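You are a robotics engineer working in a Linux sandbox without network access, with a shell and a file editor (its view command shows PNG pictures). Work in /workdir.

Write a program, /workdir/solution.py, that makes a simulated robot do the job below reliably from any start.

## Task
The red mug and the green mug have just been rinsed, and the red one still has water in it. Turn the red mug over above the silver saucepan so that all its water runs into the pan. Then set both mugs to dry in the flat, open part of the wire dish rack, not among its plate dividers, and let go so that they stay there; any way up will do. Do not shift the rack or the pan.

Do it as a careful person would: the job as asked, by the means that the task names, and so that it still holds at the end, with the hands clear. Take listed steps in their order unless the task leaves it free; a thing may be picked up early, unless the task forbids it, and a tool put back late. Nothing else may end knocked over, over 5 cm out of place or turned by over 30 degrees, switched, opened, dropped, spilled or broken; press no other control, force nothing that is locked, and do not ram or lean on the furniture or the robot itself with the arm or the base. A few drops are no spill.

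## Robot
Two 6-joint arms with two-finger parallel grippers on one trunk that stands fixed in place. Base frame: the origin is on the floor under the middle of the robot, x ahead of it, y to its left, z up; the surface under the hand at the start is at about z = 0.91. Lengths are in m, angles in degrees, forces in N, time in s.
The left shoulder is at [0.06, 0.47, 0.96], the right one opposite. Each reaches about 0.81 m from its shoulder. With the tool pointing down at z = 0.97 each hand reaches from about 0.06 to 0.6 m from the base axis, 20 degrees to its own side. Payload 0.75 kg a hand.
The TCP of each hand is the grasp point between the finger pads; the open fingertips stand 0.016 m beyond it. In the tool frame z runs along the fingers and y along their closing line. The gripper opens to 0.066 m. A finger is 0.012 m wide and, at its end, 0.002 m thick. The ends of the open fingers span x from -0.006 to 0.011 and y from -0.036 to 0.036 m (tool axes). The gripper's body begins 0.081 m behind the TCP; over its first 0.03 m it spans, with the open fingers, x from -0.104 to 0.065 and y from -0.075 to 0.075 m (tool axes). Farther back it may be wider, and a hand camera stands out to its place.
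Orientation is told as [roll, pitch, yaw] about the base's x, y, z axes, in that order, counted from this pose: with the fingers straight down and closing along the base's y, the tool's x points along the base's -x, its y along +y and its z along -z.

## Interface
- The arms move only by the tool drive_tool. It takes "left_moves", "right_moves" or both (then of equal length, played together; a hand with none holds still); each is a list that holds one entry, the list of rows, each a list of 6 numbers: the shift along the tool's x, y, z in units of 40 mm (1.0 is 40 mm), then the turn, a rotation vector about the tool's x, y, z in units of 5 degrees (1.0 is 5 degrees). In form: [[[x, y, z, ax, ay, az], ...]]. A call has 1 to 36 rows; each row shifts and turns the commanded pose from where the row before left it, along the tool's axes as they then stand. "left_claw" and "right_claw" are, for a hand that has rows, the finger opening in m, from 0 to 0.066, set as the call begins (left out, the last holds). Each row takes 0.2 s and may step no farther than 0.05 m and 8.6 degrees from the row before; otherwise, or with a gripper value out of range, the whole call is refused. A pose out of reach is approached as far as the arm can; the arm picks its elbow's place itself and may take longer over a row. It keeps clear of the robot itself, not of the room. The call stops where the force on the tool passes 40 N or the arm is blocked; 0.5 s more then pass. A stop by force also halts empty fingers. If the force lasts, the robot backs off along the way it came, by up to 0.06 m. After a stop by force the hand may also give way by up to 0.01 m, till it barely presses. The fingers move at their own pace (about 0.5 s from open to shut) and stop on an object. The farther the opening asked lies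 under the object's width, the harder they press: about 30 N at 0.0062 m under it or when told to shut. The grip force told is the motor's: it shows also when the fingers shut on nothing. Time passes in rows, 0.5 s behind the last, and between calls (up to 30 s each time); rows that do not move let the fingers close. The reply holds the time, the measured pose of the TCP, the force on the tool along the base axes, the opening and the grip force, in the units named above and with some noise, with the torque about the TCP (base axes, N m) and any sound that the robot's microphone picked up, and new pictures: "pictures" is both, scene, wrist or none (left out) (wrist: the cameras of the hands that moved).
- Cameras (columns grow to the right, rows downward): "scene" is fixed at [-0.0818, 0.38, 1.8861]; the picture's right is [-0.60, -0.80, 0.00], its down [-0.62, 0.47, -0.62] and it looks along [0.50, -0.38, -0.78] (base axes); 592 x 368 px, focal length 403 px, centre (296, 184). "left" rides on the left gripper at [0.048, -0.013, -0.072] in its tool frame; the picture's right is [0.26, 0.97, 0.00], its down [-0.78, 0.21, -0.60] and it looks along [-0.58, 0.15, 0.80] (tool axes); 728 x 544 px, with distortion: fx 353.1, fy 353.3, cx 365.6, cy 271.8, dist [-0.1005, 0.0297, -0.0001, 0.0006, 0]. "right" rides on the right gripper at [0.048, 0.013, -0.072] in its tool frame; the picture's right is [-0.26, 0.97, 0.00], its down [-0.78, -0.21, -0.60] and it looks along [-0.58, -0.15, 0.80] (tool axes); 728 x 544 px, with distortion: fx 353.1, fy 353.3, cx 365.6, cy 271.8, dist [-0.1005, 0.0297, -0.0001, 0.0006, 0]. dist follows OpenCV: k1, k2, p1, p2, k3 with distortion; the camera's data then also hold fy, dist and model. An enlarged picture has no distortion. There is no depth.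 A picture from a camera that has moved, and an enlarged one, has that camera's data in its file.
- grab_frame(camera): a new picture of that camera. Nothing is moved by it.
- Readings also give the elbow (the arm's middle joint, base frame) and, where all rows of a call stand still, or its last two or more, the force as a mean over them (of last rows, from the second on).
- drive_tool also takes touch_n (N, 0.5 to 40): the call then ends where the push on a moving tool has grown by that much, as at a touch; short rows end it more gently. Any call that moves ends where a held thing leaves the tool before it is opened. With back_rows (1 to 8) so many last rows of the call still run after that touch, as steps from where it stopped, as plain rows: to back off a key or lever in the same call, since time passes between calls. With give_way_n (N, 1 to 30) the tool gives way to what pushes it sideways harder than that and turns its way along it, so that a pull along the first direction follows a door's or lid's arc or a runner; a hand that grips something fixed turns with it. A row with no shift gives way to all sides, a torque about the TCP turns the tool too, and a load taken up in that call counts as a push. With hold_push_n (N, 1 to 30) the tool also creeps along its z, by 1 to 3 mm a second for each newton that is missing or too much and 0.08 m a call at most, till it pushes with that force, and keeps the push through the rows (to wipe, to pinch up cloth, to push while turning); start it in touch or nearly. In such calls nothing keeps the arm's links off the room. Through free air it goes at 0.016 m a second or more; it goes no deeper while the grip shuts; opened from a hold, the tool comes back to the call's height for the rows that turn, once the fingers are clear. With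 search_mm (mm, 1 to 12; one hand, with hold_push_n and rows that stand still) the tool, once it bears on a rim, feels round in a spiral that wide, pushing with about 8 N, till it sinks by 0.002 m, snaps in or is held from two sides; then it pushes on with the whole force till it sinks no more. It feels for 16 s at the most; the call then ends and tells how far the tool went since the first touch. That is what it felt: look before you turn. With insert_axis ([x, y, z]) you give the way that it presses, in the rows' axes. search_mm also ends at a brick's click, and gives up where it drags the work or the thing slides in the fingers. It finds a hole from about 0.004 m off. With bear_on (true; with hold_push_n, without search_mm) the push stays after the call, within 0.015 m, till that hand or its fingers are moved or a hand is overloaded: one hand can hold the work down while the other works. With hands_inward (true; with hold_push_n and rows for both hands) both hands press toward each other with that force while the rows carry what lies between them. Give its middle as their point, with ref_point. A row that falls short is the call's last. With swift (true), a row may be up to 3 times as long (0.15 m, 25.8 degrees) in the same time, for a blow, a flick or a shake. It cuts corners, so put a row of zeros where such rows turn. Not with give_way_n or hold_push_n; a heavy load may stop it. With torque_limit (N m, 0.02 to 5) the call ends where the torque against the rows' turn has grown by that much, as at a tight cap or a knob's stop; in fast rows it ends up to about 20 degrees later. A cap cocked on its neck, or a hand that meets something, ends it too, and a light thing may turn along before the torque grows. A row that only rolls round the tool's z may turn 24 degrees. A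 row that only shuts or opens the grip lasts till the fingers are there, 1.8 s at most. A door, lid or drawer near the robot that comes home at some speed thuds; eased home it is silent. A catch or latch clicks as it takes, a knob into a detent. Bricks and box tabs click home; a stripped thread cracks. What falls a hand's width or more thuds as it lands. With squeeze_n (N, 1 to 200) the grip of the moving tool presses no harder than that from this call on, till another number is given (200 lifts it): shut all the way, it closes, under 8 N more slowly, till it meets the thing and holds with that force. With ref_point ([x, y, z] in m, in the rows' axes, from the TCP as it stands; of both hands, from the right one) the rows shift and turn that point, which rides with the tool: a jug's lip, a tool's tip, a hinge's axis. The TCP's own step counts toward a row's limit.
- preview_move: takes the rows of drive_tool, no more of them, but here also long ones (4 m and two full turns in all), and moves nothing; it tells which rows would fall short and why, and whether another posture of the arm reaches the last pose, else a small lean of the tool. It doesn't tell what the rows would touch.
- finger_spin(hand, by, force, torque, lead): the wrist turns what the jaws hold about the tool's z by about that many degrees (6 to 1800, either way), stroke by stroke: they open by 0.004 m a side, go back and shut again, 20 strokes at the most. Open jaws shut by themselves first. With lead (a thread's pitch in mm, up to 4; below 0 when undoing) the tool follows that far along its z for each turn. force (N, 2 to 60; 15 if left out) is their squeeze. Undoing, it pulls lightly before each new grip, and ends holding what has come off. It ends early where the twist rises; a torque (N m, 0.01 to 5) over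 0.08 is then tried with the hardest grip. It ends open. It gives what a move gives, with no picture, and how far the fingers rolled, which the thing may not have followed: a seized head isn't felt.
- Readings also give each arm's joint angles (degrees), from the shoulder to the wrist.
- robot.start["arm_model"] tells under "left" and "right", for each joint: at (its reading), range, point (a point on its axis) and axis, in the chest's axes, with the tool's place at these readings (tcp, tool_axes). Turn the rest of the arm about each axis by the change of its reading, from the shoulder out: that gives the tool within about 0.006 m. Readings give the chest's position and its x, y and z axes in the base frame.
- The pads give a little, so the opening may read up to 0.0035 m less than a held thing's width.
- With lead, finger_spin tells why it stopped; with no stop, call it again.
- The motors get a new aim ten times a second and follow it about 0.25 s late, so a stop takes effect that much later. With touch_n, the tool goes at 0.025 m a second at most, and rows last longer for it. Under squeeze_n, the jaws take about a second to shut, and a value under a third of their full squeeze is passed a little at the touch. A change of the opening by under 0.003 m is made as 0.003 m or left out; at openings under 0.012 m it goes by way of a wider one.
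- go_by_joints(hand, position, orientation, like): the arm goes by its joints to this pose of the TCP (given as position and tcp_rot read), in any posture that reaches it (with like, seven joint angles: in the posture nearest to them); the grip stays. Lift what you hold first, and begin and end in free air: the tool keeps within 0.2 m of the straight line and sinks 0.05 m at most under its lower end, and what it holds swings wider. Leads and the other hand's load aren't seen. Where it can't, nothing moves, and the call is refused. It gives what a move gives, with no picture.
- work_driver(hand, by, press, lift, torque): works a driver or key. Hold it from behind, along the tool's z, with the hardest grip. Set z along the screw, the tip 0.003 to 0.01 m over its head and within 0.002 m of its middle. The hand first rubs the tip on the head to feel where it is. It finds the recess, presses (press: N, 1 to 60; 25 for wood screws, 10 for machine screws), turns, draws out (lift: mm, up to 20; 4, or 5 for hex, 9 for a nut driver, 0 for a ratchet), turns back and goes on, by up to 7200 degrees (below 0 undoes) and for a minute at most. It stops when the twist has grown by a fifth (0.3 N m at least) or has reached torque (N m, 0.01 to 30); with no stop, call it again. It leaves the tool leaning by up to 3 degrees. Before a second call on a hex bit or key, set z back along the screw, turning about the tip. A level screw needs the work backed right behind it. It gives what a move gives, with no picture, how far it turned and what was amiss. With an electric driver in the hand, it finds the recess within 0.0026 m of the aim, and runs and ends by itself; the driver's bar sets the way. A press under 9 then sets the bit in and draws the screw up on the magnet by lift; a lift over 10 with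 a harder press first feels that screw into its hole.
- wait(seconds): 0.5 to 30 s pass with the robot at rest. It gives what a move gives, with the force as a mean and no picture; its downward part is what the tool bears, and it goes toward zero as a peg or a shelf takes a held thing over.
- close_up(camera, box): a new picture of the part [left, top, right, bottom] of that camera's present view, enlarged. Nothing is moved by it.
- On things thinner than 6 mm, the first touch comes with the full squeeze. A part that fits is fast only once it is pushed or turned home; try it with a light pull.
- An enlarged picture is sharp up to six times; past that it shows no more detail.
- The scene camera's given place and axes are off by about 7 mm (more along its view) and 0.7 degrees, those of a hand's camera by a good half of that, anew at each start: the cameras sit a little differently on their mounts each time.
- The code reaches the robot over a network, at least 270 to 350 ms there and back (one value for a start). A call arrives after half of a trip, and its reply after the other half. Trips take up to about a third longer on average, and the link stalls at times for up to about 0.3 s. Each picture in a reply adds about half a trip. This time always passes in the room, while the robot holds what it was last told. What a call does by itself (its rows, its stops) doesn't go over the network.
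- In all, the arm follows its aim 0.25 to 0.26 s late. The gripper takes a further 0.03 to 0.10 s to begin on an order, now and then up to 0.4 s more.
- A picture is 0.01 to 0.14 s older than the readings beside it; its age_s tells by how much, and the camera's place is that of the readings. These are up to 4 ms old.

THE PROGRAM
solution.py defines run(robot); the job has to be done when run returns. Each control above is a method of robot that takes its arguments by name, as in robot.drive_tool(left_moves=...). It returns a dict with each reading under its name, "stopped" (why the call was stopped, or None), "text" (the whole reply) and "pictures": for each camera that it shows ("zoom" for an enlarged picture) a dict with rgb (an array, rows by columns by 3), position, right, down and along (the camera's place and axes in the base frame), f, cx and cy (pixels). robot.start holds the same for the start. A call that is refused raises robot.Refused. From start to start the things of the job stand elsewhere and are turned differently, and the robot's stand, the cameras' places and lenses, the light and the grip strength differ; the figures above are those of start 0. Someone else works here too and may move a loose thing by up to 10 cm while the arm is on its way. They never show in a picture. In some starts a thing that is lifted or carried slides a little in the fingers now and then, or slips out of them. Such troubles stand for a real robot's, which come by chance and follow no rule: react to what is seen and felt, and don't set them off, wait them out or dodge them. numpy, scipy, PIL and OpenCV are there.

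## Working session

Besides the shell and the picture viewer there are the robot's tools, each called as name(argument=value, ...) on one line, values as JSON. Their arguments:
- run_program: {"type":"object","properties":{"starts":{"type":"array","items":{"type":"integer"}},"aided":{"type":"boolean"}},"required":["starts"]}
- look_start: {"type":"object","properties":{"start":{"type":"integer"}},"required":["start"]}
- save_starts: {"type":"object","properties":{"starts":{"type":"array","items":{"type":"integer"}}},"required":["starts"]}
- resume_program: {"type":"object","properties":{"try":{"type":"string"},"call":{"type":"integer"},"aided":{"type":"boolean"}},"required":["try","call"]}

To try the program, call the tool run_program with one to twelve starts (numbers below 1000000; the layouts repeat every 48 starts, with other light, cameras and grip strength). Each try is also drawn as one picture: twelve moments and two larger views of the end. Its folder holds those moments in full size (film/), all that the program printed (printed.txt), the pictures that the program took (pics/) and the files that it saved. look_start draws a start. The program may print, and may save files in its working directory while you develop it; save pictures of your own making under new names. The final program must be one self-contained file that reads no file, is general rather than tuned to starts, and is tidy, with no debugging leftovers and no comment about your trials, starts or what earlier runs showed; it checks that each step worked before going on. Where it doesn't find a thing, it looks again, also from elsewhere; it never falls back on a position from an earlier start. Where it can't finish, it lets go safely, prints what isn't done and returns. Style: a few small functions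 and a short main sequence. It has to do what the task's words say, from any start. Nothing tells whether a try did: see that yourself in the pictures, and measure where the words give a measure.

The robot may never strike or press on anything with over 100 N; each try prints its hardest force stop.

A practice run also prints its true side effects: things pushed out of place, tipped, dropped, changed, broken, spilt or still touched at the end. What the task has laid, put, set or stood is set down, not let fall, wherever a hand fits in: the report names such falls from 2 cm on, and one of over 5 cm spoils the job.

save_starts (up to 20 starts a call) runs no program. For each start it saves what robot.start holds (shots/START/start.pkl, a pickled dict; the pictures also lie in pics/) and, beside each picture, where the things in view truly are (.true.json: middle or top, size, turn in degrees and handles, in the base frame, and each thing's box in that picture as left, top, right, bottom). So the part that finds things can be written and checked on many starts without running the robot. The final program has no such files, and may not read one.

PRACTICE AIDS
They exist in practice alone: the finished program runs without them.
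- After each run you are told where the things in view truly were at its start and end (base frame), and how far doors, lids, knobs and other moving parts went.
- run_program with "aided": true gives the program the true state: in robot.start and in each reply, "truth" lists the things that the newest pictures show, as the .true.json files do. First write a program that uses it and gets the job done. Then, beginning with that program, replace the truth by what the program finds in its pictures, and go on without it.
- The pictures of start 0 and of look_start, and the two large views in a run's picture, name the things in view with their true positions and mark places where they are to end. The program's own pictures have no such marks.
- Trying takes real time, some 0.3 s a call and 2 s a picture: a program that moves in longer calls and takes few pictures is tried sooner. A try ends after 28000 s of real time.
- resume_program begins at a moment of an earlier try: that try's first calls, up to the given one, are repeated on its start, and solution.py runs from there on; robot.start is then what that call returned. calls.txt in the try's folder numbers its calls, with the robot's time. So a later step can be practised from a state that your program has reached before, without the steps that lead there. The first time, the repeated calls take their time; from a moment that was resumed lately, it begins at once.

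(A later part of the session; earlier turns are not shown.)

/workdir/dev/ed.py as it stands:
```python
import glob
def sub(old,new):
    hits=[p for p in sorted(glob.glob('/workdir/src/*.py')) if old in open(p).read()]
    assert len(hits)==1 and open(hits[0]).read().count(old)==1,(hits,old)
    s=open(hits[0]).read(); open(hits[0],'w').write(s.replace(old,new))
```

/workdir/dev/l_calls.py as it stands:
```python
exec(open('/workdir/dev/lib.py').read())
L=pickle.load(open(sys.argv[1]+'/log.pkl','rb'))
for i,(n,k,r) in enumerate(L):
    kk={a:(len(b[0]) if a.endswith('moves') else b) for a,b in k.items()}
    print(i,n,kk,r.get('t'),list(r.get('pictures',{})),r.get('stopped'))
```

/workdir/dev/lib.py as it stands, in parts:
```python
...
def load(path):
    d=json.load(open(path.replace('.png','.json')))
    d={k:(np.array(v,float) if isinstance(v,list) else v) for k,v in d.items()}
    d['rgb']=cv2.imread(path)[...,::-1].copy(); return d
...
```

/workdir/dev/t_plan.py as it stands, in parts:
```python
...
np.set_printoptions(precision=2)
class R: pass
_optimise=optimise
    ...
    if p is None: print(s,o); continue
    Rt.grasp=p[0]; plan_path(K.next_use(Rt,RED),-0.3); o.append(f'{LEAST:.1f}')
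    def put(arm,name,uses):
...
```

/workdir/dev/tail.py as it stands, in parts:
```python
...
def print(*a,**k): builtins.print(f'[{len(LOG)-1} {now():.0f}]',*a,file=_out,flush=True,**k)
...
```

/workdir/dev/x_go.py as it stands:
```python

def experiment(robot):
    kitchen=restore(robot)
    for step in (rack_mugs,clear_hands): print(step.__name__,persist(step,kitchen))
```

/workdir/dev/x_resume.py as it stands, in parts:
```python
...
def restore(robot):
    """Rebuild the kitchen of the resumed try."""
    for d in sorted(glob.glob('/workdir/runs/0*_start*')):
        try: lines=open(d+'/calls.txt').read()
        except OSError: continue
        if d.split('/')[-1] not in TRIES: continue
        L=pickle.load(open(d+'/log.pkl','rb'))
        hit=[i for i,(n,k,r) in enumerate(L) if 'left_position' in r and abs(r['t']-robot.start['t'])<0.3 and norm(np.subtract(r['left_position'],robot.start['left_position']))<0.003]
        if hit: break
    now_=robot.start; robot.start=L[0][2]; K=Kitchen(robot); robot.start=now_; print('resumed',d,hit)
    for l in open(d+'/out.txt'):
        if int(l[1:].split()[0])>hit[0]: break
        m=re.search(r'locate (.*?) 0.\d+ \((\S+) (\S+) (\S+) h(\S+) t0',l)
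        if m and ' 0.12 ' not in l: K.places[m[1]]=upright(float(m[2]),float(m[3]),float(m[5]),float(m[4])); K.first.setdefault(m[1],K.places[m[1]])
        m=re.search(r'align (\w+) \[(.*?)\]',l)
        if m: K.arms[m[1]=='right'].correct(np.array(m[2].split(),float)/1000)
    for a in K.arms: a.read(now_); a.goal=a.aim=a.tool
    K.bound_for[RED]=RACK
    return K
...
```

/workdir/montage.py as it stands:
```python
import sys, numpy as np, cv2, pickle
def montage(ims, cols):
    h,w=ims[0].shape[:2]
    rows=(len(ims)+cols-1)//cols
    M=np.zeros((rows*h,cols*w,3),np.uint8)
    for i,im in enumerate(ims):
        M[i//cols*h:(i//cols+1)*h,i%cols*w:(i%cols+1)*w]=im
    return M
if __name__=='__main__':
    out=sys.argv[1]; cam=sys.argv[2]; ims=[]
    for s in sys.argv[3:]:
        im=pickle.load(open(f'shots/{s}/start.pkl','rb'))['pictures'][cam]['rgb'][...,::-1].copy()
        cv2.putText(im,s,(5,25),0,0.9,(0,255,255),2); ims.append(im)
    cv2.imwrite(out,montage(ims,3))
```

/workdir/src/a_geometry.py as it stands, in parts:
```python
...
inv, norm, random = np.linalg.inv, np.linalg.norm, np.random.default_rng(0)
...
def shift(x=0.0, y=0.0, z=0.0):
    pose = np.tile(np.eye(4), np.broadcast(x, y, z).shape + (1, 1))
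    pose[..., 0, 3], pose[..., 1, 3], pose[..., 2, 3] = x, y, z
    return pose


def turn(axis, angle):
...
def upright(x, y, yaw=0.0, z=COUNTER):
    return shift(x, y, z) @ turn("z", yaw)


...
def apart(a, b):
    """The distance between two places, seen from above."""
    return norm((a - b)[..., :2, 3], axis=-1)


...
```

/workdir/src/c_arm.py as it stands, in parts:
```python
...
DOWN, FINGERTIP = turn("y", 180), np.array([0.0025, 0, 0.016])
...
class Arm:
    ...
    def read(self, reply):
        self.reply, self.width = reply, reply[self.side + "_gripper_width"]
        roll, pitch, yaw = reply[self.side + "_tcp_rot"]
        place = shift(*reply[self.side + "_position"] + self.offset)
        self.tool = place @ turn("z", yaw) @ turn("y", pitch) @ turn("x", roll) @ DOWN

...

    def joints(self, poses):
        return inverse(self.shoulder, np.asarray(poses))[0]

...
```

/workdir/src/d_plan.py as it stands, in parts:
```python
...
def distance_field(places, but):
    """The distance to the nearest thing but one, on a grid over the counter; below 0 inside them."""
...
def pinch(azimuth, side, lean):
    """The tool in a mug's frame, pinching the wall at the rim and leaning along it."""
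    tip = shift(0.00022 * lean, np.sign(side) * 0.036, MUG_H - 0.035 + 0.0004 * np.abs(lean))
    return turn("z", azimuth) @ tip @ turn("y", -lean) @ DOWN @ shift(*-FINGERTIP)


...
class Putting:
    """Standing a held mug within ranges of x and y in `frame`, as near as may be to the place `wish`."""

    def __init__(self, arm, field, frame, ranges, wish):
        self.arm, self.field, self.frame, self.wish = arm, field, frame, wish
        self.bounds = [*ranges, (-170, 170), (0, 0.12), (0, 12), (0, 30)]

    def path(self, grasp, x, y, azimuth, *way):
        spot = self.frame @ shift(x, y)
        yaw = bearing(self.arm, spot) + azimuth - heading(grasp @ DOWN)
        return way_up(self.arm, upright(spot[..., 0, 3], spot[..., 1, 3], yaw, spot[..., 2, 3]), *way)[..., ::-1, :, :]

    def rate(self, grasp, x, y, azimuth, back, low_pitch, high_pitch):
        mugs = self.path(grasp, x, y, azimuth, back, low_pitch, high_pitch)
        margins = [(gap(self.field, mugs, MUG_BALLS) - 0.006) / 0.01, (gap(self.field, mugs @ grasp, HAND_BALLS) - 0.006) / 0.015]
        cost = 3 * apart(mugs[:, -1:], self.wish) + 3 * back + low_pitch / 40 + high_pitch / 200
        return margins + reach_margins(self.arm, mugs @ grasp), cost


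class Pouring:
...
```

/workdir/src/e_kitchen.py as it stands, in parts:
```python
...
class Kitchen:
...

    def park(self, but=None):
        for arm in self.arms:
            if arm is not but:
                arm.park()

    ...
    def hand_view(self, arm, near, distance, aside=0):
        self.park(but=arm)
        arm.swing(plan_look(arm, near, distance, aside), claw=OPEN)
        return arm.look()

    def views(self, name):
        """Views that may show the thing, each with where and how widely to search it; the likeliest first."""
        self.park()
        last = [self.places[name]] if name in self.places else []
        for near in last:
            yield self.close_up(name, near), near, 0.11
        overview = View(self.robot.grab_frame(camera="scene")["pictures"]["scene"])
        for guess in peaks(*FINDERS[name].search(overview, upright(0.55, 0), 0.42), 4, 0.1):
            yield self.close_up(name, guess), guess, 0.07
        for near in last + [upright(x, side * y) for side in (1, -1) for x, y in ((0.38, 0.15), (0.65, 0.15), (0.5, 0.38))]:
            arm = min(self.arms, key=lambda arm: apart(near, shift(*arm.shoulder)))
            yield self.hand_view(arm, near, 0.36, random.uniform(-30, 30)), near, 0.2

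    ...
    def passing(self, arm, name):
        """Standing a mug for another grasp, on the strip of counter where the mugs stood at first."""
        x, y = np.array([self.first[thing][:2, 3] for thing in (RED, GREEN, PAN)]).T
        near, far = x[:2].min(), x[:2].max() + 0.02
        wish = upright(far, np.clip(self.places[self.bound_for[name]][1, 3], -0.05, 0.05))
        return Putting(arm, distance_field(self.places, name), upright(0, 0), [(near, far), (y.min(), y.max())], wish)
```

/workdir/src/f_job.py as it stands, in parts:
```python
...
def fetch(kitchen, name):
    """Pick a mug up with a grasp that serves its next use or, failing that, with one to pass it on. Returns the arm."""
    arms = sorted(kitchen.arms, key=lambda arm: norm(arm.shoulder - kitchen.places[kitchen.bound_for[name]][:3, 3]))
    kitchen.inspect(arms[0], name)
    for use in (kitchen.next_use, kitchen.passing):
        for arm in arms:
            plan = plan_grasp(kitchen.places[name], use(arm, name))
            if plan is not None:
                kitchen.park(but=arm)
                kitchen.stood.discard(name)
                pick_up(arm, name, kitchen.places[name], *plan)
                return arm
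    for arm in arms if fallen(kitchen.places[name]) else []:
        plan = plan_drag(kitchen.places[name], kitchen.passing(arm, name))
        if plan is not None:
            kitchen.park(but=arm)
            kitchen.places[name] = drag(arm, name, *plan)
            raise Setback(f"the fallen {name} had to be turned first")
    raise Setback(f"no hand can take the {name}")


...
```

View /workdir/runs/028_start1114/film.png

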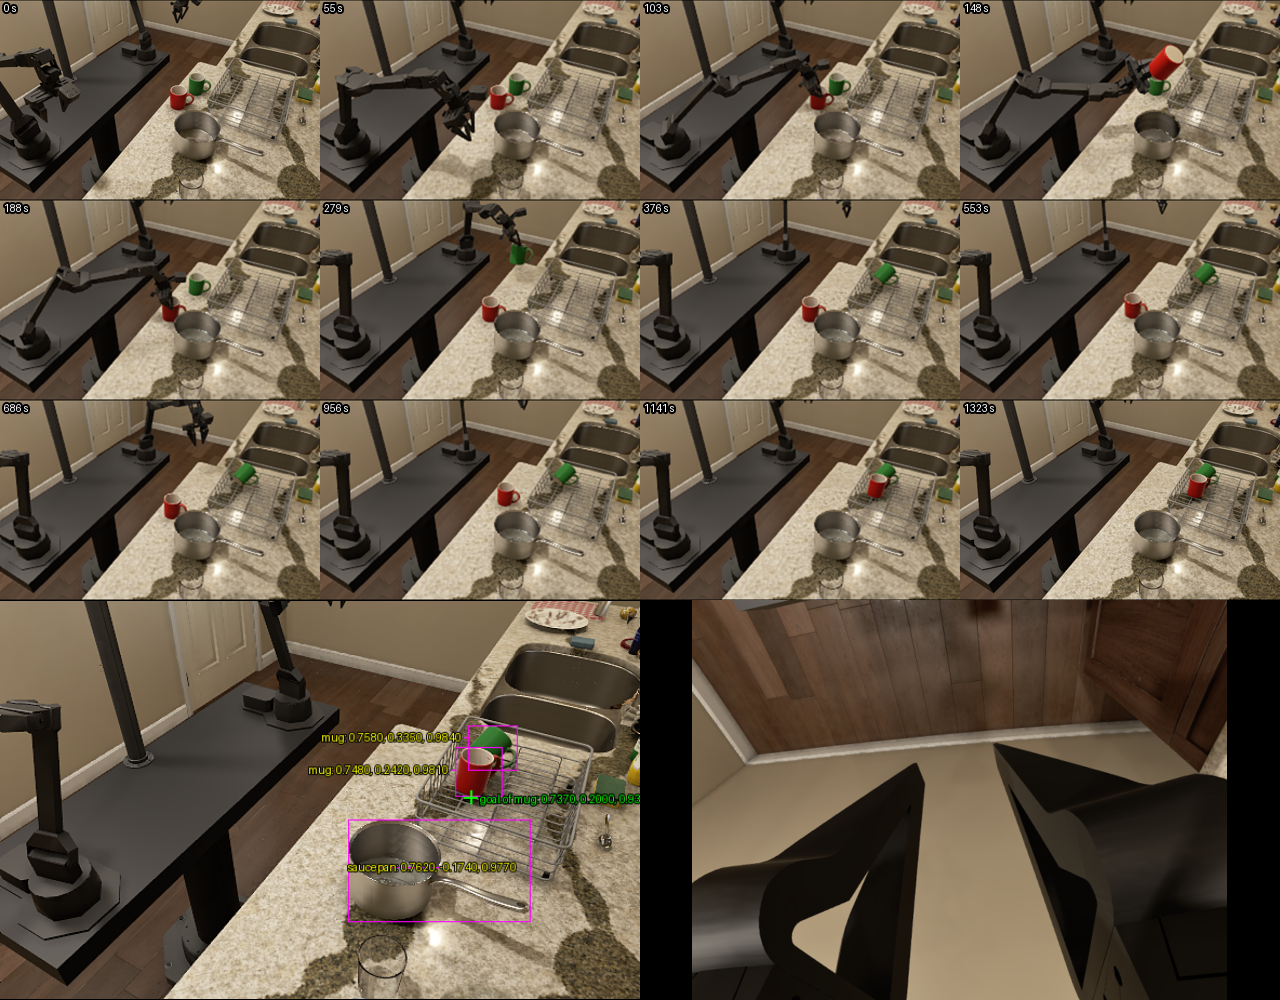

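```bash
cd /workdir; python - <<'EOF'
exec(open('/workdir/dev/lib.py').read())
for run,a,b in (('028_start1114',20,33),('028_start1114',77,90),('025_start1114',116,126)):
    L=pickle.load(open(f'runs/{run}/log.pkl','rb'))
    for i in range(a,b):
        n,k,r=L[i]
        if n=='drive_tool': print(i,len(k['right_moves'][0]),k.get('right_claw'),np.round(np.sum(k['right_moves'][0],0)[:3]*40),np.round(np.array(r['right_position'])*1000,1),r['right_tcp_rot'],r['right_wrist_force'],r['right_gripper_width'],r['right_joint angles'])
        else: print(i,n)
    print()
EOF
```

```text
20 2 None [-2. -1. -4.] [ 504.8 -116.5 1089.8] [0.0, -33.2, 27.8] [-1.0, -0.4, 0.8] 0.0415 [41.0, 21.1, 0.0, 61.5, -7.9, 65.1, 14.4]
21 grab_frame
22 3 None [ 6.  4. 43.] [ 519.  -104.8 1064. ] [3.4, -34.3, 26.0] [1.3, 1.5, 6.4] 0.0415 [40.1, 23.7, 0.0, 62.8, -5.3, 59.4, 14.3]
23 2 None [4. 0. 6.] [ 518.9 -104.7 1056.6] [3.2, -33.7, 26.1] [1.4, 1.5, 7.1] 0.0415 [40.1, 24.0, 0.0, 63.5, -5.3, 59.0, 14.3]
24 grab_frame
25 3 None [ 8. -5. 40.] [ 532.6  -98.8 1018.1] [3.8, -33.5, 25.8] [0.7, 1.6, 6.4] 0.0415 [39.4, 27.4, 0.0, 65.3, -4.7, 53.8, 14.1]
26 grab_frame
27 2 None [ 6. -4. 12.] [ 536.  -100.7  999.5] [4.9, -34.3, 25.1] [5.2, 5.9, 5.4] 0.0415 [38.7, 27.6, 0.0, 69.0, -3.8, 49.1, 13.7]
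28 2 None [-2.  0. -3.] [ 536.4 -101.   998.7] [5.2, -34.3, 24.8] [6.8, 6.5, 2.8] 0.0415 [38.6, 27.6, 0.0, 69.2, -3.4, 48.8, 13.6]
29 2 None [-2.  1. -4.] [ 536.2 -101.   998.3] [5.3, -34.2, 24.8] [5.7, 5.9, 0.1] 0.0415 [38.6, 27.6, 0.0, 69.3, -3.3, 48.8, 13.5]
30 2 None [-2.  1. -4.] [ 536.1 -101.   998.5] [5.3, -34.2, 24.8] [7.5, 7.3, -0.5] 0.0415 [38.6, 27.5, 0.0, 69.3, -3.3, 48.8, 13.5]
31 5 0.0 [-0. -0.  0.] [ 536.5 -101.8  998.7] [4.8, -34.3, 25.3] [4.8, 3.5, 0.0] 0.006 [38.6, 27.5, 0.0, 69.3, -3.7, 48.8, 13.4]
32 24 None [ -83.   11. -137.] [ 516.  -116.8 1143.6] [8.1, -41.7, 23.4] [0.9, 0.7, -12.6] 0.006 [38.5, 18.0, 0.0, 59.6, -2.3, 60.1, 12.3]

77 2 None [2. 0. 3.] [ 494.5  -85.7 1095.4] [0.4, -32.6, 20.8] [-16.0, -16.0, -9.5] 0.042 [45.8, 26.4, 0.0, 51.8, -13.4, 72.1, 25.5]
78 grab_frame
79 4 None [ 7.  4. 46.] [ 510.9  -75.4 1058.6] [2.5, -32.5, 19.7] [-1.2, -0.2, 5.0] 0.042 [44.8, 29.5, 0.0, 53.8, -11.8, 66.3, 26.1]
80 2 None [ 3. -1.  4.] [ 511.   -75.3 1050.6] [2.7, -32.0, 19.7] [4.0, 4.0, 5.8] 0.042 [44.6, 29.5, 0.0, 55.1, -11.5, 65.3, 26.2]
81 grab_frame
82 3 None [ 8. -6. 40.] [ 526.1  -73.2 1012.7] [4.1, -32.1, 18.7] [2.7, 3.8, 6.2] 0.042 [43.3, 32.0, 0.0, 58.3, -10.5, 59.1, 26.3]
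83 grab_frame
84 2 None [ 4. -4. 11.] [530.6 -74.6 995. ] [5.2, -32.6, 17.9] [6.8, 7.0, 5.1] 0.042 [42.7, 32.1, 0.0, 61.8, -10.0, 54.6, 26.7]
85 2 None [-2.  0. -6.] [530.2 -75.2 989.4] [5.4, -32.4, 17.9] [13.8, 13.7, 4.4] 0.042 [42.6, 32.1, 0.0, 62.7, -9.8, 53.7, 26.7]
86 2 None [-5.  1. -9.] [529.7 -75.9 992.9] [5.4, -32.8, 17.9] [19.2, 17.3, 1.9] 0.042 [42.6, 31.6, 0.0, 63.0, -10.0, 53.6, 26.7]
87 2 None [-4.  1. -6.] [529.5 -76.4 996. ] [5.3, -32.8, 17.9] [1.8, 0.4, -8.3] 0.042 [42.6, 31.4, 0.0, 62.7, -10.1, 54.0, 26.7]
88 5 0.0 [-0. -0. -0.] [529.2 -76.1 997.4] [5.1, -33.0, 18.0] [3.5, 3.0, -1.2] 0.006 [42.7, 31.3, 0.0, 62.7, -10.3, 54.1, 26.8]
89 24 None [ -85.   11. -137.] [ 508.7  -94.8 1158.7] [12.2, -43.8, 13.9] [-4.3, -3.2, -13.0] 0.006 [42.7, 19.3, 0.0, 56.1, -9.3, 60.4, 25.2]

116 2 None [3. 0. 5.] [ 503.5 -119.2 1096.7] [0.1, -35.3, 29.0] [-3.7, -4.6, 1.7] 0.0415 [40.7, 19.1, 0.0, 64.1, -7.4, 62.4, 13.0]
117 grab_frame
118 3 None [ 6.  5. 42.] [ 517.  -103.5 1060.4] [2.5, -35.5, 28.0] [1.5, 1.6, 6.1] 0.0415 [40.3, 22.7, 0.0, 65.6, -5.6, 56.5, 13.1]
119 2 None [ 3. -1.  3.] [ 518.1 -104.1 1055.5] [2.6, -35.5, 27.9] [0.6, 2.9, 5.8] 0.0415 [40.2, 22.8, 0.0, 66.4, -5.5, 55.7, 13.1]
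120 grab_frame
121 3 None [ 9. -5. 40.] [ 533.1  -99.9 1016.8] [4.0, -35.0, 26.8] [-1.5, 0.4, 5.1] 0.0415 [39.1, 26.5, 0.0, 67.7, -4.0, 50.8, 12.5]
122 grab_frame
123 2 None [ 5. -4.  8.] [ 536.6 -101.8 1007.2] [4.8, -35.3, 26.3] [1.5, 2.6, 5.3] 0.0415 [38.4, 26.7, 0.0, 69.3, -3.0, 48.5, 11.8]
124 5 0.0 [-0. -0. -0.] [ 537.  -101.8 1006.4] [4.9, -35.3, 26.2] [-8.0, -5.9, 0.6] 0.005 [38.4, 26.7, 0.0, 69.4, -2.9, 48.4, 11.8]
125 24 None [ -95.   12. -127.] [ 526.3 -110.6 1154.6] [7.8, -43.6, 24.7] [-16.1, -11.8, -14.7] 0.005 [38.1, 20.2, 0.0, 54.9, -1.7, 60.8, 10.5]
```

```bash
cd /workdir; python - <<'EOF'
exec(open('dev/ed.py').read())
sub('''    """Standing a held mug within ranges of x and y in `frame`, as near as may be to the place `wish`."""

    def __init__(self, arm, field, frame, ranges, wish):
        self.arm, self.field, self.frame, self.wish = arm, field, frame, wish
''','''    """Standing a held mug within ranges of x and y in `frame`: near the place `wish`, and in reach of the arm `taker`."""

    def __init__(self, arm, field, frame, ranges, wish, taker=None):
        self.arm, self.field, self.frame, self.wish, self.taker = arm, field, frame, wish, taker
''')
sub('''+ low_pitch / 40 + high_pitch / 200
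''','''+ low_pitch / 40 + high_pitch / 200
        if self.taker:
            cost += np.exp((self.taker.distance(mugs[:, -1:]) - 0.66) / 0.02)
''')
sub('''    def joints(self, poses):
''','''    def distance(self, pose):
        return apart(pose, shift(*self.shoulder))

    def joints(self, poses):
''')
sub('''            arm = min(self.arms, key=lambda arm: apart(near, shift(*arm.shoulder)))
            yield self.hand_view(arm, near,''','''            yield self.hand_view(self.arms_for(near)[0], near,''')
sub('''    def park(self, but=None):
''','''    def arms_for(self, place):
        return sorted(self.arms, key=lambda arm: arm.distance(place))

    def park(self, but=None):
''')
sub('''    arms = sorted(kitchen.arms, key=lambda arm: norm(arm.shoulder - kitchen.places[kitchen.bound_for[name]][:3, 3]))
''','''    arms = kitchen.arms_for(kitchen.places[kitchen.bound_for[name]])
''')
sub('''        near, far = x[:2].min(), x[:2].max() + 0.02
        wish = upright(far, np.clip(self.places[self.bound_for[name]][1, 3], -0.05, 0.05))
        return Putting(arm, distance_field(self.places, name), upright(0, 0), [(near, far), (y.min(), y.max())], wish)
''','''        ranges, goal = [(x[:2].min(), x[:2].max() + 0.02), (y.min(), y.max())], self.places[self.bound_for[name]]
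        wish = upright(ranges[0][1], np.clip(goal[1, 3], -0.05, 0.05))
        return Putting(arm, distance_field(self.places, name), upright(0, 0), ranges, wish, self.arms_for(goal)[0])
''')
EOF
sed -i 's/    Rt.grasp=p\[0\]; plan_path/    Rt.grasp=p[0]@shift(*FINGERTIP)@turn("y",PIV)@shift(*-FINGERTIP); plan_path/; s/^class R: pass/class R: pass\nimport os; PIV=float(os.environ.get("PIV",0))/' dev/t_plan.py
python - <<'EOF'
exec(open('/workdir/dev/lib.py').read())
g=pinch(0,1,30)@shift(*FINGERTIP)@turn("y",10)@shift(*-FINGERTIP); print(np.degrees(np.arctan2(g[0,2],-g[2,2])))
EOF
(PIV=10 python dev/t_plan.py $(seq 0 2 47) > v/p0.txt &  PIV=10 python dev/t_plan.py $(seq 1 2 47) > v/p1.txt; wait); cat v/p0.txt v/p1.txt | sort -n | cut -c1-260
```

```text
20.000000000000004
0 pour 0.8 lift 0.03 9 in 0.6 back 0.00 1.1 next -1.0 pass 1.5 @0.39,0.04 b0.00 | g l-next 1.8 b0.00 in 0.9 next 1.5 @0.54,0.31 b0.00 | r l-next 1.1 b0.00 in 0.7 next 1.3 @0.54,0.16 b0.00 OK 21s
1 pour 1.4 lift 0.00 3 in 0.8 back 0.03 1.2 next 0.4 pass 1.6 @0.39,0.02 b0.00 | g l-next 1.3 b0.02 in 0.9 next 1.3 @0.58,0.20 b0.00 | r l-next 1.0 b0.00 in 0.4 next 1.0 @0.57,0.07 b0.02 OK 22s
2 pour 1.4 lift 0.01 10 in 0.4 back 0.08 1.1 next -1.7 pass 1.4 @0.43,0.02 b0.00 | g l-next 1.3 b0.00 in 0.9 next 1.4 @0.64,0.25 b0.00 | r l-next 0.9 b0.00 in 0.9 next 0.9 @0.64,0.11 b0.00 OK 18s
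3 pour 1.5 lift 0.00 1 in 0.7 back 0.01 1.5 next 0.7 @0.54,-0.03 b0.00 | g l-next 1.2 b0.00 in 0.9 next 1.4 @0.53,0.16 b0.00 OK 13s
4 pour 1.5 lift 0.00 4 in 0.8 back 0.09 1.3 next -3.3 pass 1.4 @0.41,0.03 b0.00 | g l-next 1.2 b0.00 in 0.7 next 1.0 @0.72,0.41 b0.00 | r l-next 1.0 b0.00 in 0.4 next 1.1 @0.73,0.27 b0.00 OK 20s
5 pour 1.4 lift 0.00 0 in 0.9 back 0.07 1.3 next -1.1 pass 1.6 @0.38,0.01 b0.00 | g l-next 1.4 b0.01 in 0.6 next 1.4 @0.54,0.31 b0.00 | r l-next 1.5 b0.00 in 0.5 next 1.4 @0.53,0.17 b0.00 OK 19s
6 pour 1.4 lift 0.00 11 in 0.7 back 0.06 1.3 next -1.5 pass 1.4 @0.40,0.00 b0.00 | g l-next 1.2 b0.02 in 0.7 next 1.2 @0.63,0.24 b0.00 | r l-next 0.9 b0.00 in 0.7 next 1.0 @0.62,0.10 b0.00 OK 21s
7 pour 1.6 lift 0.00 11 in 0.9 back 0.00 1.5 next -1.1 pass 1.4 @0.41,0.01 b0.00 | g l-next 1.5 b0.00 in -0.9 next 1.4 @0.60,0.27 b0.00 | r l-next 1.3 b0.00 in 0.8 next 1.3 @0.58,0.14 b0.00 OK 22s
8 pour 1.3 lift 0.04 7 in 1.0 back 0.12 0.8 next -3.0 pass 1.4 @0.41,0.04 b0.00 | g l-next 1.3 b0.01 in 0.7 next 1.2 @0.72,0.32 b0.00 | r l-next 0.6 b0.00 in 0.7 next 0.7 @0.73,0.19 b0.00 OK 19s
9 pour 1.6 lift 0.00 13 in 0.8 back 0.00 1.5 next -2.0 pass 1.4 @0.40,0.01 b0.00 | g l-next 1.2 b0.00 in 0.8 next 1.2 @0.58,0.34 b0.00 | r l-next 1.2 b0.00 in 0.9 next 1.4 @0.59,0.21 b0.00 OK 20s
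10 pour 0.6 lift 0.02 11 in 0.5 back 0.14 -0.3 next -2.8 pass 1.1 @0.51,0.05 b0.00 | g l-next 0.8 b0.00 in 0.5 next 0.8 @0.73,0.31 b0.01 | r l-next 0.4 b0.05 in 0.4 next 0.4 @0.73,0.18 b0.01 OK 21s
11 pour 1.2 lift 0.00 1 in 1.0 back 0.10 1.1 next -0.4 pass 1.8 @0.37,-0.03 b0.00 | g l-next 1.5 b0.00 in 0.7 next 1.5 @0.56,0.21 b0.00 | r l-next 0.9 b0.00 in 1.0 next 0.9 @0.58,0.07 b0.00 OK 20s
12 pour 1.4 lift 0.00 0 in 0.7 back 0.03 1.2 next 0.0 pass 1.4 @0.38,0.01 b0.00 | g l-next 1.2 b0.00 in 0.5 next 1.1 @0.60,0.19 b0.00 | r l-next 0.9 b0.02 in 1.0 next 0.9 @0.59,0.06 b0.02 OK 19s
13 pour 1.4 lift 0.00 5 in 1.0 back 0.03 1.4 next -2.1 pass 1.5 @0.39,0.03 b0.00 | g l-next 1.1 b0.00 in 0.6 next 1.0 @0.70,0.22 b0.00 | r l-next 0.5 b0.05 in 0.0 next 0.5 @0.70,0.12 b0.03 OK 22s
14 pour 1.4 lift 0.00 4 in -0.0 back 0.00 1.5 next -2.9 pass 1.4 @0.38,0.04 b0.00 | g l-next 1.1 b0.02 in 0.2 next 1.0 @0.75,0.33 b0.00 | r l-next 0.6 b0.00 in -0.2 next 0.6 @0.75,0.23 b0.00 OK 21s
15 pour 1.5 lift 0.00 0 in 1.0 back 0.00 1.5 next -2.6 pass 1.4 @0.35,0.02 b0.00 | g l-next 1.2 b0.00 in 0.8 next 1.1 @0.64,0.29 b0.00 | r l-next 0.9 b0.00 in 0.9 next 1.1 @0.68,0.13 b0.00 OK 19s
16 pour 1.5 lift 0.00 0 in 0.2 back 0.03 1.4 next -0.8 pass 1.4 @0.40,0.01 b0.00 | g l-next 1.3 b0.00 in 0.7 next 1.3 @0.60,0.20 b0.00 | r l-next 0.9 b0.03 in 0.7 next 0.9 @0.59,0.04 b0.00 OK 21s
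17 pour 1.5 lift 0.00 0 in 0.9 back 0.04 1.4 next -1.6 pass 1.4 @0.39,0.01 b0.00 | g l-next 1.1 b0.00 in 0.7 next 1.1 @0.58,0.30 b0.00 | r l-next 1.3 b0.02 in 0.9 next 1.3 @0.59,0.16 b0.00 OK 20s
18 pour 1.5 lift 0.01 12 in -1.0 back 0.08 1.1 next -3.0 pass 1.5 @0.40,0.04 b0.00 | g l-next 1.1 b0.00 in 1.0 next 1.1 @0.73,0.33 b0.00 | r l-next 0.8 b0.00 in 0.8 next 0.9 @0.73,0.20 b0.00 OK 20s
19 pour 1.6 lift 0.00 11 in 0.9 back 0.00 1.5 next 0.2 pass 1.3 @0.36,0.03 b0.00 | g l-next 1.4 b0.00 in 1.0 next 1.5 @0.55,0.24 b0.00 | r l-next 1.3 b0.00 in 0.8 next 1.3 @0.53,0.11 b0.00 OK 20s
20 pour 1.6 lift 0.00 1 in 0.6 back 0.03 1.5 next -2.0 pass 1.6 @0.33,0.04 b0.00 | g l-next 1.1 b0.00 in 1.0 next 1.1 @0.68,0.30 b0.00 | r l-next 1.2 b0.00 in 0.8 next 1.1 @0.67,0.16 b0.00 OK 18s
21 pour 1.1 lift 0.00 13 in 1.0 back 0.10 1.1 next -0.8 pass 1.5 @0.42,0.01 b0.00 | g l-next 1.5 b0.00 in 0.8 next 1.7 @0.59,0.25 b0.00 | r l-next 0.9 b0.01 in -0.5 next 0.8 @0.60,0.11 b0.00 OK 20s
22 pour 1.5 lift 0.00 6 in -1.0 back 0.01 1.3 next -2.0 pass 1.4 @0.42,0.02 b0.00 | g l-next 1.3 b0.00 in 0.9 next 1.4 @0.64,0.30 b0.00 | r l-next 1.1 b0.00 in 0.8 next 1.2 @0.63,0.16 b0.00 OK 16s
23 pour 1.5 lift 0.00 6 in 0.7 back 0.03 1.4 next -2.2 pass 1.4 @0.36,0.04 b0.00 | g l-next 1.6 b0.00 in 0.9 next 1.8 @0.54,0.41 b0.00 | r l-next 1.5 b0.00 in 0.8 next 1.4 @0.55,0.28 b0.00 OK 21s
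24 pour 1.6 lift 0.00 5 in 0.9 back 0.00 1.4 next -0.1 pass 1.5 @0.37,0.04 b0.00 | g l-next 1.5 b0.00 in 0.7 next 1.7 @0.54,0.25 b0.00 | r l-next 1.1 b0.00 in -0.2 next 1.0 @0.53,0.09 b0.00 OK 20s
25 pour 1.6 lift 0.00 6 in 0.9 back 0.00 1.4 next -1.6 pass 1.4 @0.38,0.05 b0.00 | g l-next 1.5 b0.00 in 1.0 next 1.5 @0.61,0.31 b0.00 | r l-next 1.3 b0.00 in 1.0 next 1.3 @0.58,0.17 b0.00 OK 21s
26 pour 1.4 lift 0.00 0 in 0.7 back 0.06 1.1 next -1.3 pass 1.4 @0.41,0.03 b0.00 | g l-next 1.4 b0.00 in 0.9 next 1.4 @0.58,0.25 b0.00 | r l-next 1.1 b0.03 in 0.9 next 1.1 @0.59,0.12 b0.01 OK 21s
27 pour 1.4 lift 0.00 1 in 0.7 back 0.04 1.4 next -0.8 pass 1.6 @0.36,0.03 b0.00 | g l-next 1.6 b0.00 in 0.8 next 1.7 @0.55,0.29 b0.00 | r l-next 1.4 b0.01 in 0.8 next 1.4 @0.54,0.15 b0.00 OK 17s
28 pour 1.0 lift 0.00 12 in 1.0 back 0.09 1.4 next -1.4 pass 1.4 @0.41,0.01 b0.00 | g l-next 1.1 b0.02 in 0.7 next 1.0 @0.65,0.26 b0.00 | r l-next 0.9 b0.01 in 0.9 next 0.9 @0.65,0.12 b0.00 OK 19s
29 pour 1.4 lift 0.00 0 in 0.1 back 0.12 1.0 next -1.1 pass 1.4 @0.41,0.02 b0.00 | g l-next 0.9 b0.01 in 1.0 next 1.0 @0.65,0.21 b0.00 | r l-next 0.6 b0.00 in 0.6 next 0.5 @0.63,0.08 b0.00 OK 17s
30 pour 1.5 lift 0.00 0 in 1.0 back 0.06 1.4 next -0.4 pass 1.4 @0.34,0.04 b0.00 | g l-next 1.4 b0.00 in 0.9 next 1.5 @0.53,0.27 b0.00 | r l-next 1.3 b0.01 in 0.0 next 1.2 @0.53,0.13 b0.00 OK 20s
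31 pour 1.0 lift 0.02 10 in 0.8 back 0.02 1.5 next -0.7 pass 1.6 @0.39,0.04 b0.00 | g l-next 1.6 b0.00 in 0.5 next 1.8 @0.55,0.30 b0.00 | r l-next 1.4 b0.00 in 0.5 next 1.3 @0.54,0.15 b0.00 OK 20s
32 pour 1.5 lift 0.00 8 in 0.9 back 0.00 1.5 next -0.4 pass 1.6 @0.36,0.03 b0.00 | g l-next 1.5 b0.00 in 0.5 next 1.6 @0.53,0.28 b0.00 | r l-next 1.4 b0.00 in -0.1 next 1.2 @0.54,0.15 b0.00 OK 19s
33 pour 1.5 lift 0.00 0 in 0.4 back 0.03 1.4 next -1.2 pass 1.4 @0.33,0.05 b0.00 | g l-next 1.5 b0.00 in 1.0 next 1.5 @0.54,0.31 b0.00 | r l-next 1.5 b0.00 in 0.6 next 1.4 @0.53,0.16 b0.00 OK 18s
34 pour 1.6 lift 0.00 0 in 1.0 back 0.02 1.4 next -0.9 pass 1.5 @0.36,0.01 b0.00 | g l-next 1.7 b0.00 in 0.6 next 1.8 @0.54,0.25 b0.00 | r l-next 1.3 b0.00 in -0.1 next 1.4 @0.53,0.11 b0.00 OK 18s
35 pour 1.5 lift 0.01 4 in 1.0 back 0.04 1.4 next -2.4 pass 1.4 @0.41,0.03 b0.00 | g l-next 1.1 b0.00 in 0.1 next 1.0 @0.71,0.29 b0.00 | r l-next 0.5 b0.03 in -0.1 next 0.6 @0.73,0.18 b0.01 OK 19s
36 pour 1.5 lift 0.00 13 in -0.8 back 0.00 1.5 next -2.5 pass 1.7 @0.38,0.04 b0.00 | g l-next 1.4 b0.01 in 0.7 next 1.3 @0.65,0.36 b0.00 | r l-next 1.2 b0.00 in 0.5 next 1.0 @0.67,0.21 b0.00 OK 19s
37 pour 1.2 lift 0.00 0 in 0.3 back 0.05 1.1 next 0.4 pass 1.5 @0.38,0.03 b0.00 | g l-next 1.4 b0.00 in 0.5 next 1.6 @0.54,0.20 b0.00 | r l-next 1.2 b0.01 in 0.3 next 1.0 @0.53,0.09 b0.00 OK 14s
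38 pour 0.6 lift 0.06 5 in 0.8 back 0.10 1.3 next -1.8 pass 1.1 @0.47,0.02 b0.00 | g l-next 1.1 b0.01 in 0.9 next 1.1 @0.69,0.25 b0.00 | r l-next 0.6 b0.06 in 0.9 next 0.6 @0.69,0.11 b0.01 OK 18s
39 pour 1.5 lift 0.00 0 in 1.0 back 0.06 1.4 next -1.0 pass 1.3 @0.34,-0.10 b0.00 | g l-next 1.2 b0.01 in 1.0 next 1.2 @0.60,0.22 b0.00 | r l-next 0.8 b0.03 in 0.9 next 0.9 @0.59,0.09 b0.00 OK 17s
40 pour 1.4 lift 0.00 10 in 0.9 back 0.00 1.6 next -0.6 pass 1.4 @0.34,0.02 b0.00 | g l-next 1.6 b0.00 in 1.0 next 1.6 @0.55,0.16 b0.00 | r l-next 0.7 b0.00 in 1.0 next 0.8 @0.55,0.03 b0.00 OK 21s
41 pour 1.6 lift 0.00 9 in 0.8 back 0.02 1.4 next -2.3 pass 1.8 @0.34,0.05 b0.00 | g l-next 1.2 b0.00 in 0.8 next 1.3 @0.67,0.35 b0.00 | r l-next 1.2 b0.00 in -0.1 next 1.1 @0.67,0.25 b0.00 OK 21s
42 pour 1.5 lift 0.02 11 in 0.9 back 0.01 1.4 next -1.1 pass 1.4 @0.37,0.05 b0.00 | g l-next 1.4 b0.00 in 1.0 next 1.7 @0.54,0.30 b0.00 | r l-next 1.4 b0.01 in 0.8 next 1.2 @0.54,0.15 b0.00 OK 20s
43 pour 1.3 lift 0.00 13 in 0.4 back 0.05 1.5 next -2.9 pass 1.7 @0.37,0.05 b0.00 | g l-next 1.0 b0.01 in 1.0 next 1.1 @0.73,0.27 b0.00 | r l-next 0.2 b0.02 in -0.2 next 0.2 @0.73,0.18 b0.02 OK 20s
44 pour 1.5 lift 0.00 1 in 1.0 back 0.02 1.4 next -2.4 pass 1.5 @0.39,0.04 b0.00 | g l-next 1.0 b0.00 in 1.0 next 1.0 @0.74,0.27 b0.00 | r l-next 0.4 b0.01 in -0.2 next 0.4 @0.73,0.17 b0.01 OK 20s
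45 pour 1.0 lift 0.02 5 in 0.3 back 0.12 0.7 next 0.4 pass 1.3 @0.41,0.04 b0.00 | g l-next 1.1 b0.00 in 0.9 next 1.1 @0.61,0.19 b0.00 | r l-next 1.0 b0.03 in 0.9 next 0.9 @0.58,0.06 b0.00 OK 21s
46 pour 1.1 lift 0.00 2 in 0.6 back 0.13 0.3 next -1.2 pass 1.5 @0.43,0.02 b0.00 | g l-next 1.3 b0.00 in 0.8 next 1.0 @0.63,0.24 b0.00 | r l-next 0.9 b0.02 in 0.9 next 0.9 @0.63,0.10 b0.00 OK 21s
47 pour 1.3 lift 0.01 8 in 0.6 back 0.07 1.3 next -1.9 pass 1.5 @0.36,0.03 b0.00 | g l-next 1.3 b0.00 in 0.8 next 1.6 @0.61,0.36 b0.00 | r l-next 1.3 b0.02 in 1.0 next 1.1 @0.60,0.22 b0.00 OK 17s
```

```bash
cd /workdir; cat src/*.py dev/tail.py dev/x_resume.py dev/x_go.py > solution.py; python -c "import solution"; rm -f out.txt
```

```text
(no output)
```

resume_program(try="025_start1150", call=114, aided=true)

```text
start 1150: the program crashed; ended at 295 s after 0 calls; force stops 0; side effects: spilled 49 ml or g; red mug was dropped, not set down; something was spilt; mug was let fall 8 cm into its place; picture: runs/029_start1150/film.png
truly, at the start (base frame, m): mug middle [0.421, -0.084, 0.957], turned -158.0 degrees; saucepan middle [0.632, -0.255, 0.977], turned 177.0 degrees; dish rack top [0.637, 0.1, 0.934], turned -90.0 degrees; mug middle [0.375, 0.266, 0.957], turned 91.0 degrees; tumbler middle [0.65, -0.475, 0.956], turned -90.0 degrees; mug middle [0.66, -0.61, 0.957], turned -120.0 degrees
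truly, at the end (base frame, m): mug middle [0.469, -0.16, 0.941], turned -165.0 degrees; saucepan middle [0.632, -0.255, 0.977], turned 177.0 degrees; dish rack top [0.637, 0.1, 0.934], turned -90.0 degrees; mug middle [0.655, 0.25, 0.981], turned 22.0 degrees; mug middle [0.48, -0.868, 0.957], turned -90.0 degrees
truly, parts that move: crockery cupboard drawer slides from 0 (shut) to 487 (open) mm: 0 at the start, 0 to 0 on the way, 0 at the end
Traceback (most recent call last):
  File "solution.py", line 1209, in run
    try: globals().get('experiment',_run)(Proxy(robot))
         ~~~~~~~~~~~~~~~~~~~~~~~~~~~~~~~~^^^^^^^^^^^^^^
  File "solution.py", line 1236, in experiment
    kitchen=restore(robot)
  File "solution.py", line 1225, in restore
    if int(l[1:].split()[0])>hit[0]: break
                             ~~~^^^
IndexError: list index out of range
```

```bash
cd /workdir; cut -c1-200 runs/029_start1150/out.txt | grep -vE "locate (dish|sauce)" | head -70
```

```text
[0 295] resumed /workdir/runs/029_start1150 []
[0 295] Traceback (most recent call last):
  File "solution.py", line 1209, in run
    try: globals().get('experiment',_run)(Proxy(robot))
         ~~~~~~~~~~~~~~~~~~~~~~~~~~~~~~~~^^^^^^^^^^^^^^
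  File "solution.py", line 1236, in experiment
    kitchen=restore(robot)
  File "solution.py", line 1225, in restore
    if int(l[1:].split()[0])>hit[0]: break
                             ~~~^^^
IndexError: list index out of range

[0 295] END cpu 1
```

```bash
cd /workdir; sed -n '110,116p' runs/025_start1150/calls.txt; python dev/l_calls.py runs/025_start1150 | sed -n '111,116p' | cut -c1-120;  python dev/l_calls.py runs/025_start1117 | sed -n '88,125p' | cut -c1-120; sed -i "s/abs(r\['t'\]-robot.start\['t'\])<0.3/abs(r['t']-robot.start['t'])<1.5/" dev/x_resume.py; cat src/*.py dev/tail.py dev/x_resume.py dev/x_go.py > solution.py
```

```text
110 280.6 s drive_tool
111 284.0 s drive_tool
112 292.1 s drive_tool
113 294.7 s drive_tool
114 295.0 s close_up
115 296.7 s close_up
116 306.1 s drive_tool
110 drive_tool {'left_moves': 4, 'left_claw': 0.03} 280.6 [] None
111 drive_tool {'left_moves': 13} 284.0 [] None
112 drive_tool {'left_moves': 36} 292.1 [] None
113 drive_tool {'left_moves': 9} 294.7 [] None
114 close_up {'camera': 'scene', 'box': [256, 76, 373, 193]} None ['zoom'] None
115 close_up {'camera': 'scene', 'box': [203, 180, 349, 327]} None ['zoom'] None
87 drive_tool {'left_moves': 2} 231.4 [] None
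88 drive_tool {'left_moves': 4, 'left_claw': 0.03} 233.1 [] None
89 drive_tool {'left_moves': 12} 236.3 [] None
90 drive_tool {'left_moves': 36} 244.4 [] None
91 drive_tool {'left_moves': 10} 247.2 [] None
92 close_up {'camera': 'scene', 'box': [171, 190, 253, 271]} None ['zoom'] None
93 close_up {'camera': 'scene', 'box': [274, 193, 358, 277]} None ['zoom'] None
94 drive_tool {'left_moves': 36, 'left_claw': 0.042} 259.4 [] None
95 drive_tool {'left_moves': 4, 'left_claw': 0.042} 261.0 [] None
96 grab_frame {'camera': 'left'} None ['left'] None
97 drive_tool {'left_moves': 28, 'left_claw': 0.066} 289.9 [] None
98 drive_tool {'left_moves': 2} 291.1 [] None
99 drive_tool {'left_moves': 2} 292.4 [] None
100 grab_frame {'camera': 'left'} None ['left'] None
101 drive_tool {'left_moves': 4} 295.4 [] None
102 drive_tool {'left_moves': 2} 296.6 [] None
103 grab_frame {'camera': 'left'} None ['left'] None
104 drive_tool {'left_moves': 2} 298.4 [] None
105 grab_frame {'camera': 'left'} None ['left'] None
106 drive_tool {'left_moves': 4} 300.5 [] None
107 drive_tool {'left_moves': 3} 302.1 [] None
108 drive_tool {'left_moves': 1} 303.1 [] None
109 drive_tool {'left_moves': 1} 304.2 [] None
110 drive_tool {'left_moves': 2} 305.5 [] None
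111 drive_tool {'left_moves': 2} 306.7 [] None
112 drive_tool {'left_moves': 2} 308.0 [] None
113 drive_tool {'left_moves': 24} 313.6 [] None
114 drive_tool {'left_moves': 2} 314.9 [] None
115 drive_tool {'left_moves': 36} 322.9 [] None
116 drive_tool {'left_moves': 12} 326.1 [] None
117 close_up {'camera': 'scene', 'box': [171, 192, 252, 274]} None ['zoom'] None
118 close_up {'camera': 'scene', 'box': [274, 193, 358, 277]} None ['zoom'] None
119 grab_frame {'camera': 'scene'} None ['scene'] None
120 close_up {'camera': 'scene', 'box': [274, 205, 357, 288]} None ['zoom'] None
121 close_up {'camera': 'scene', 'box': [329, 202, 411, 284]} None ['zoom'] None
122 close_up {'camera': 'scene', 'box': [350, 186, 428, 263]} None ['zoom'] None
123 close_up {'camera': 'scene', 'box': [370, 177, 444, 252]} None ['zoom'] None
124 drive_tool {'left_moves': 33, 'left_claw': 0.042} 342.5 [] None
```

resume_program(try="025_start1150", call=114, aided=true)

```text
start 1150: the program ran to its end; ended at 1055 s after 231 calls; force stops 13, the hardest at 40 N; side effects: spilled 49 ml or g; something was spilt; picture: runs/030_start1150/film.png
truly, at the start (base frame, m): mug middle [0.421, -0.084, 0.957], turned -158.0 degrees; saucepan middle [0.632, -0.255, 0.977], turned 177.0 degrees; dish rack top [0.637, 0.1, 0.934], turned -90.0 degrees; mug middle [0.375, 0.266, 0.957], turned 91.0 degrees; tumbler middle [0.65, -0.475, 0.956], turned -90.0 degrees; mug middle [0.66, -0.61, 0.957], turned -120.0 degrees
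truly, at the end (base frame, m): mug middle [0.407, -0.011, 0.957], turned -29.0 degrees; saucepan middle [0.632, -0.255, 0.977], turned 177.0 degrees; dish rack top [0.637, 0.1, 0.934], turned -90.0 degrees; mug middle [0.645, 0.25, 0.981], turned 36.0 degrees
truly, parts that move: crockery cupboard drawer slides from 0 (shut) to 487 (open) mm: 0 at the start, 0 to 0 on the way, 0 at the end
```

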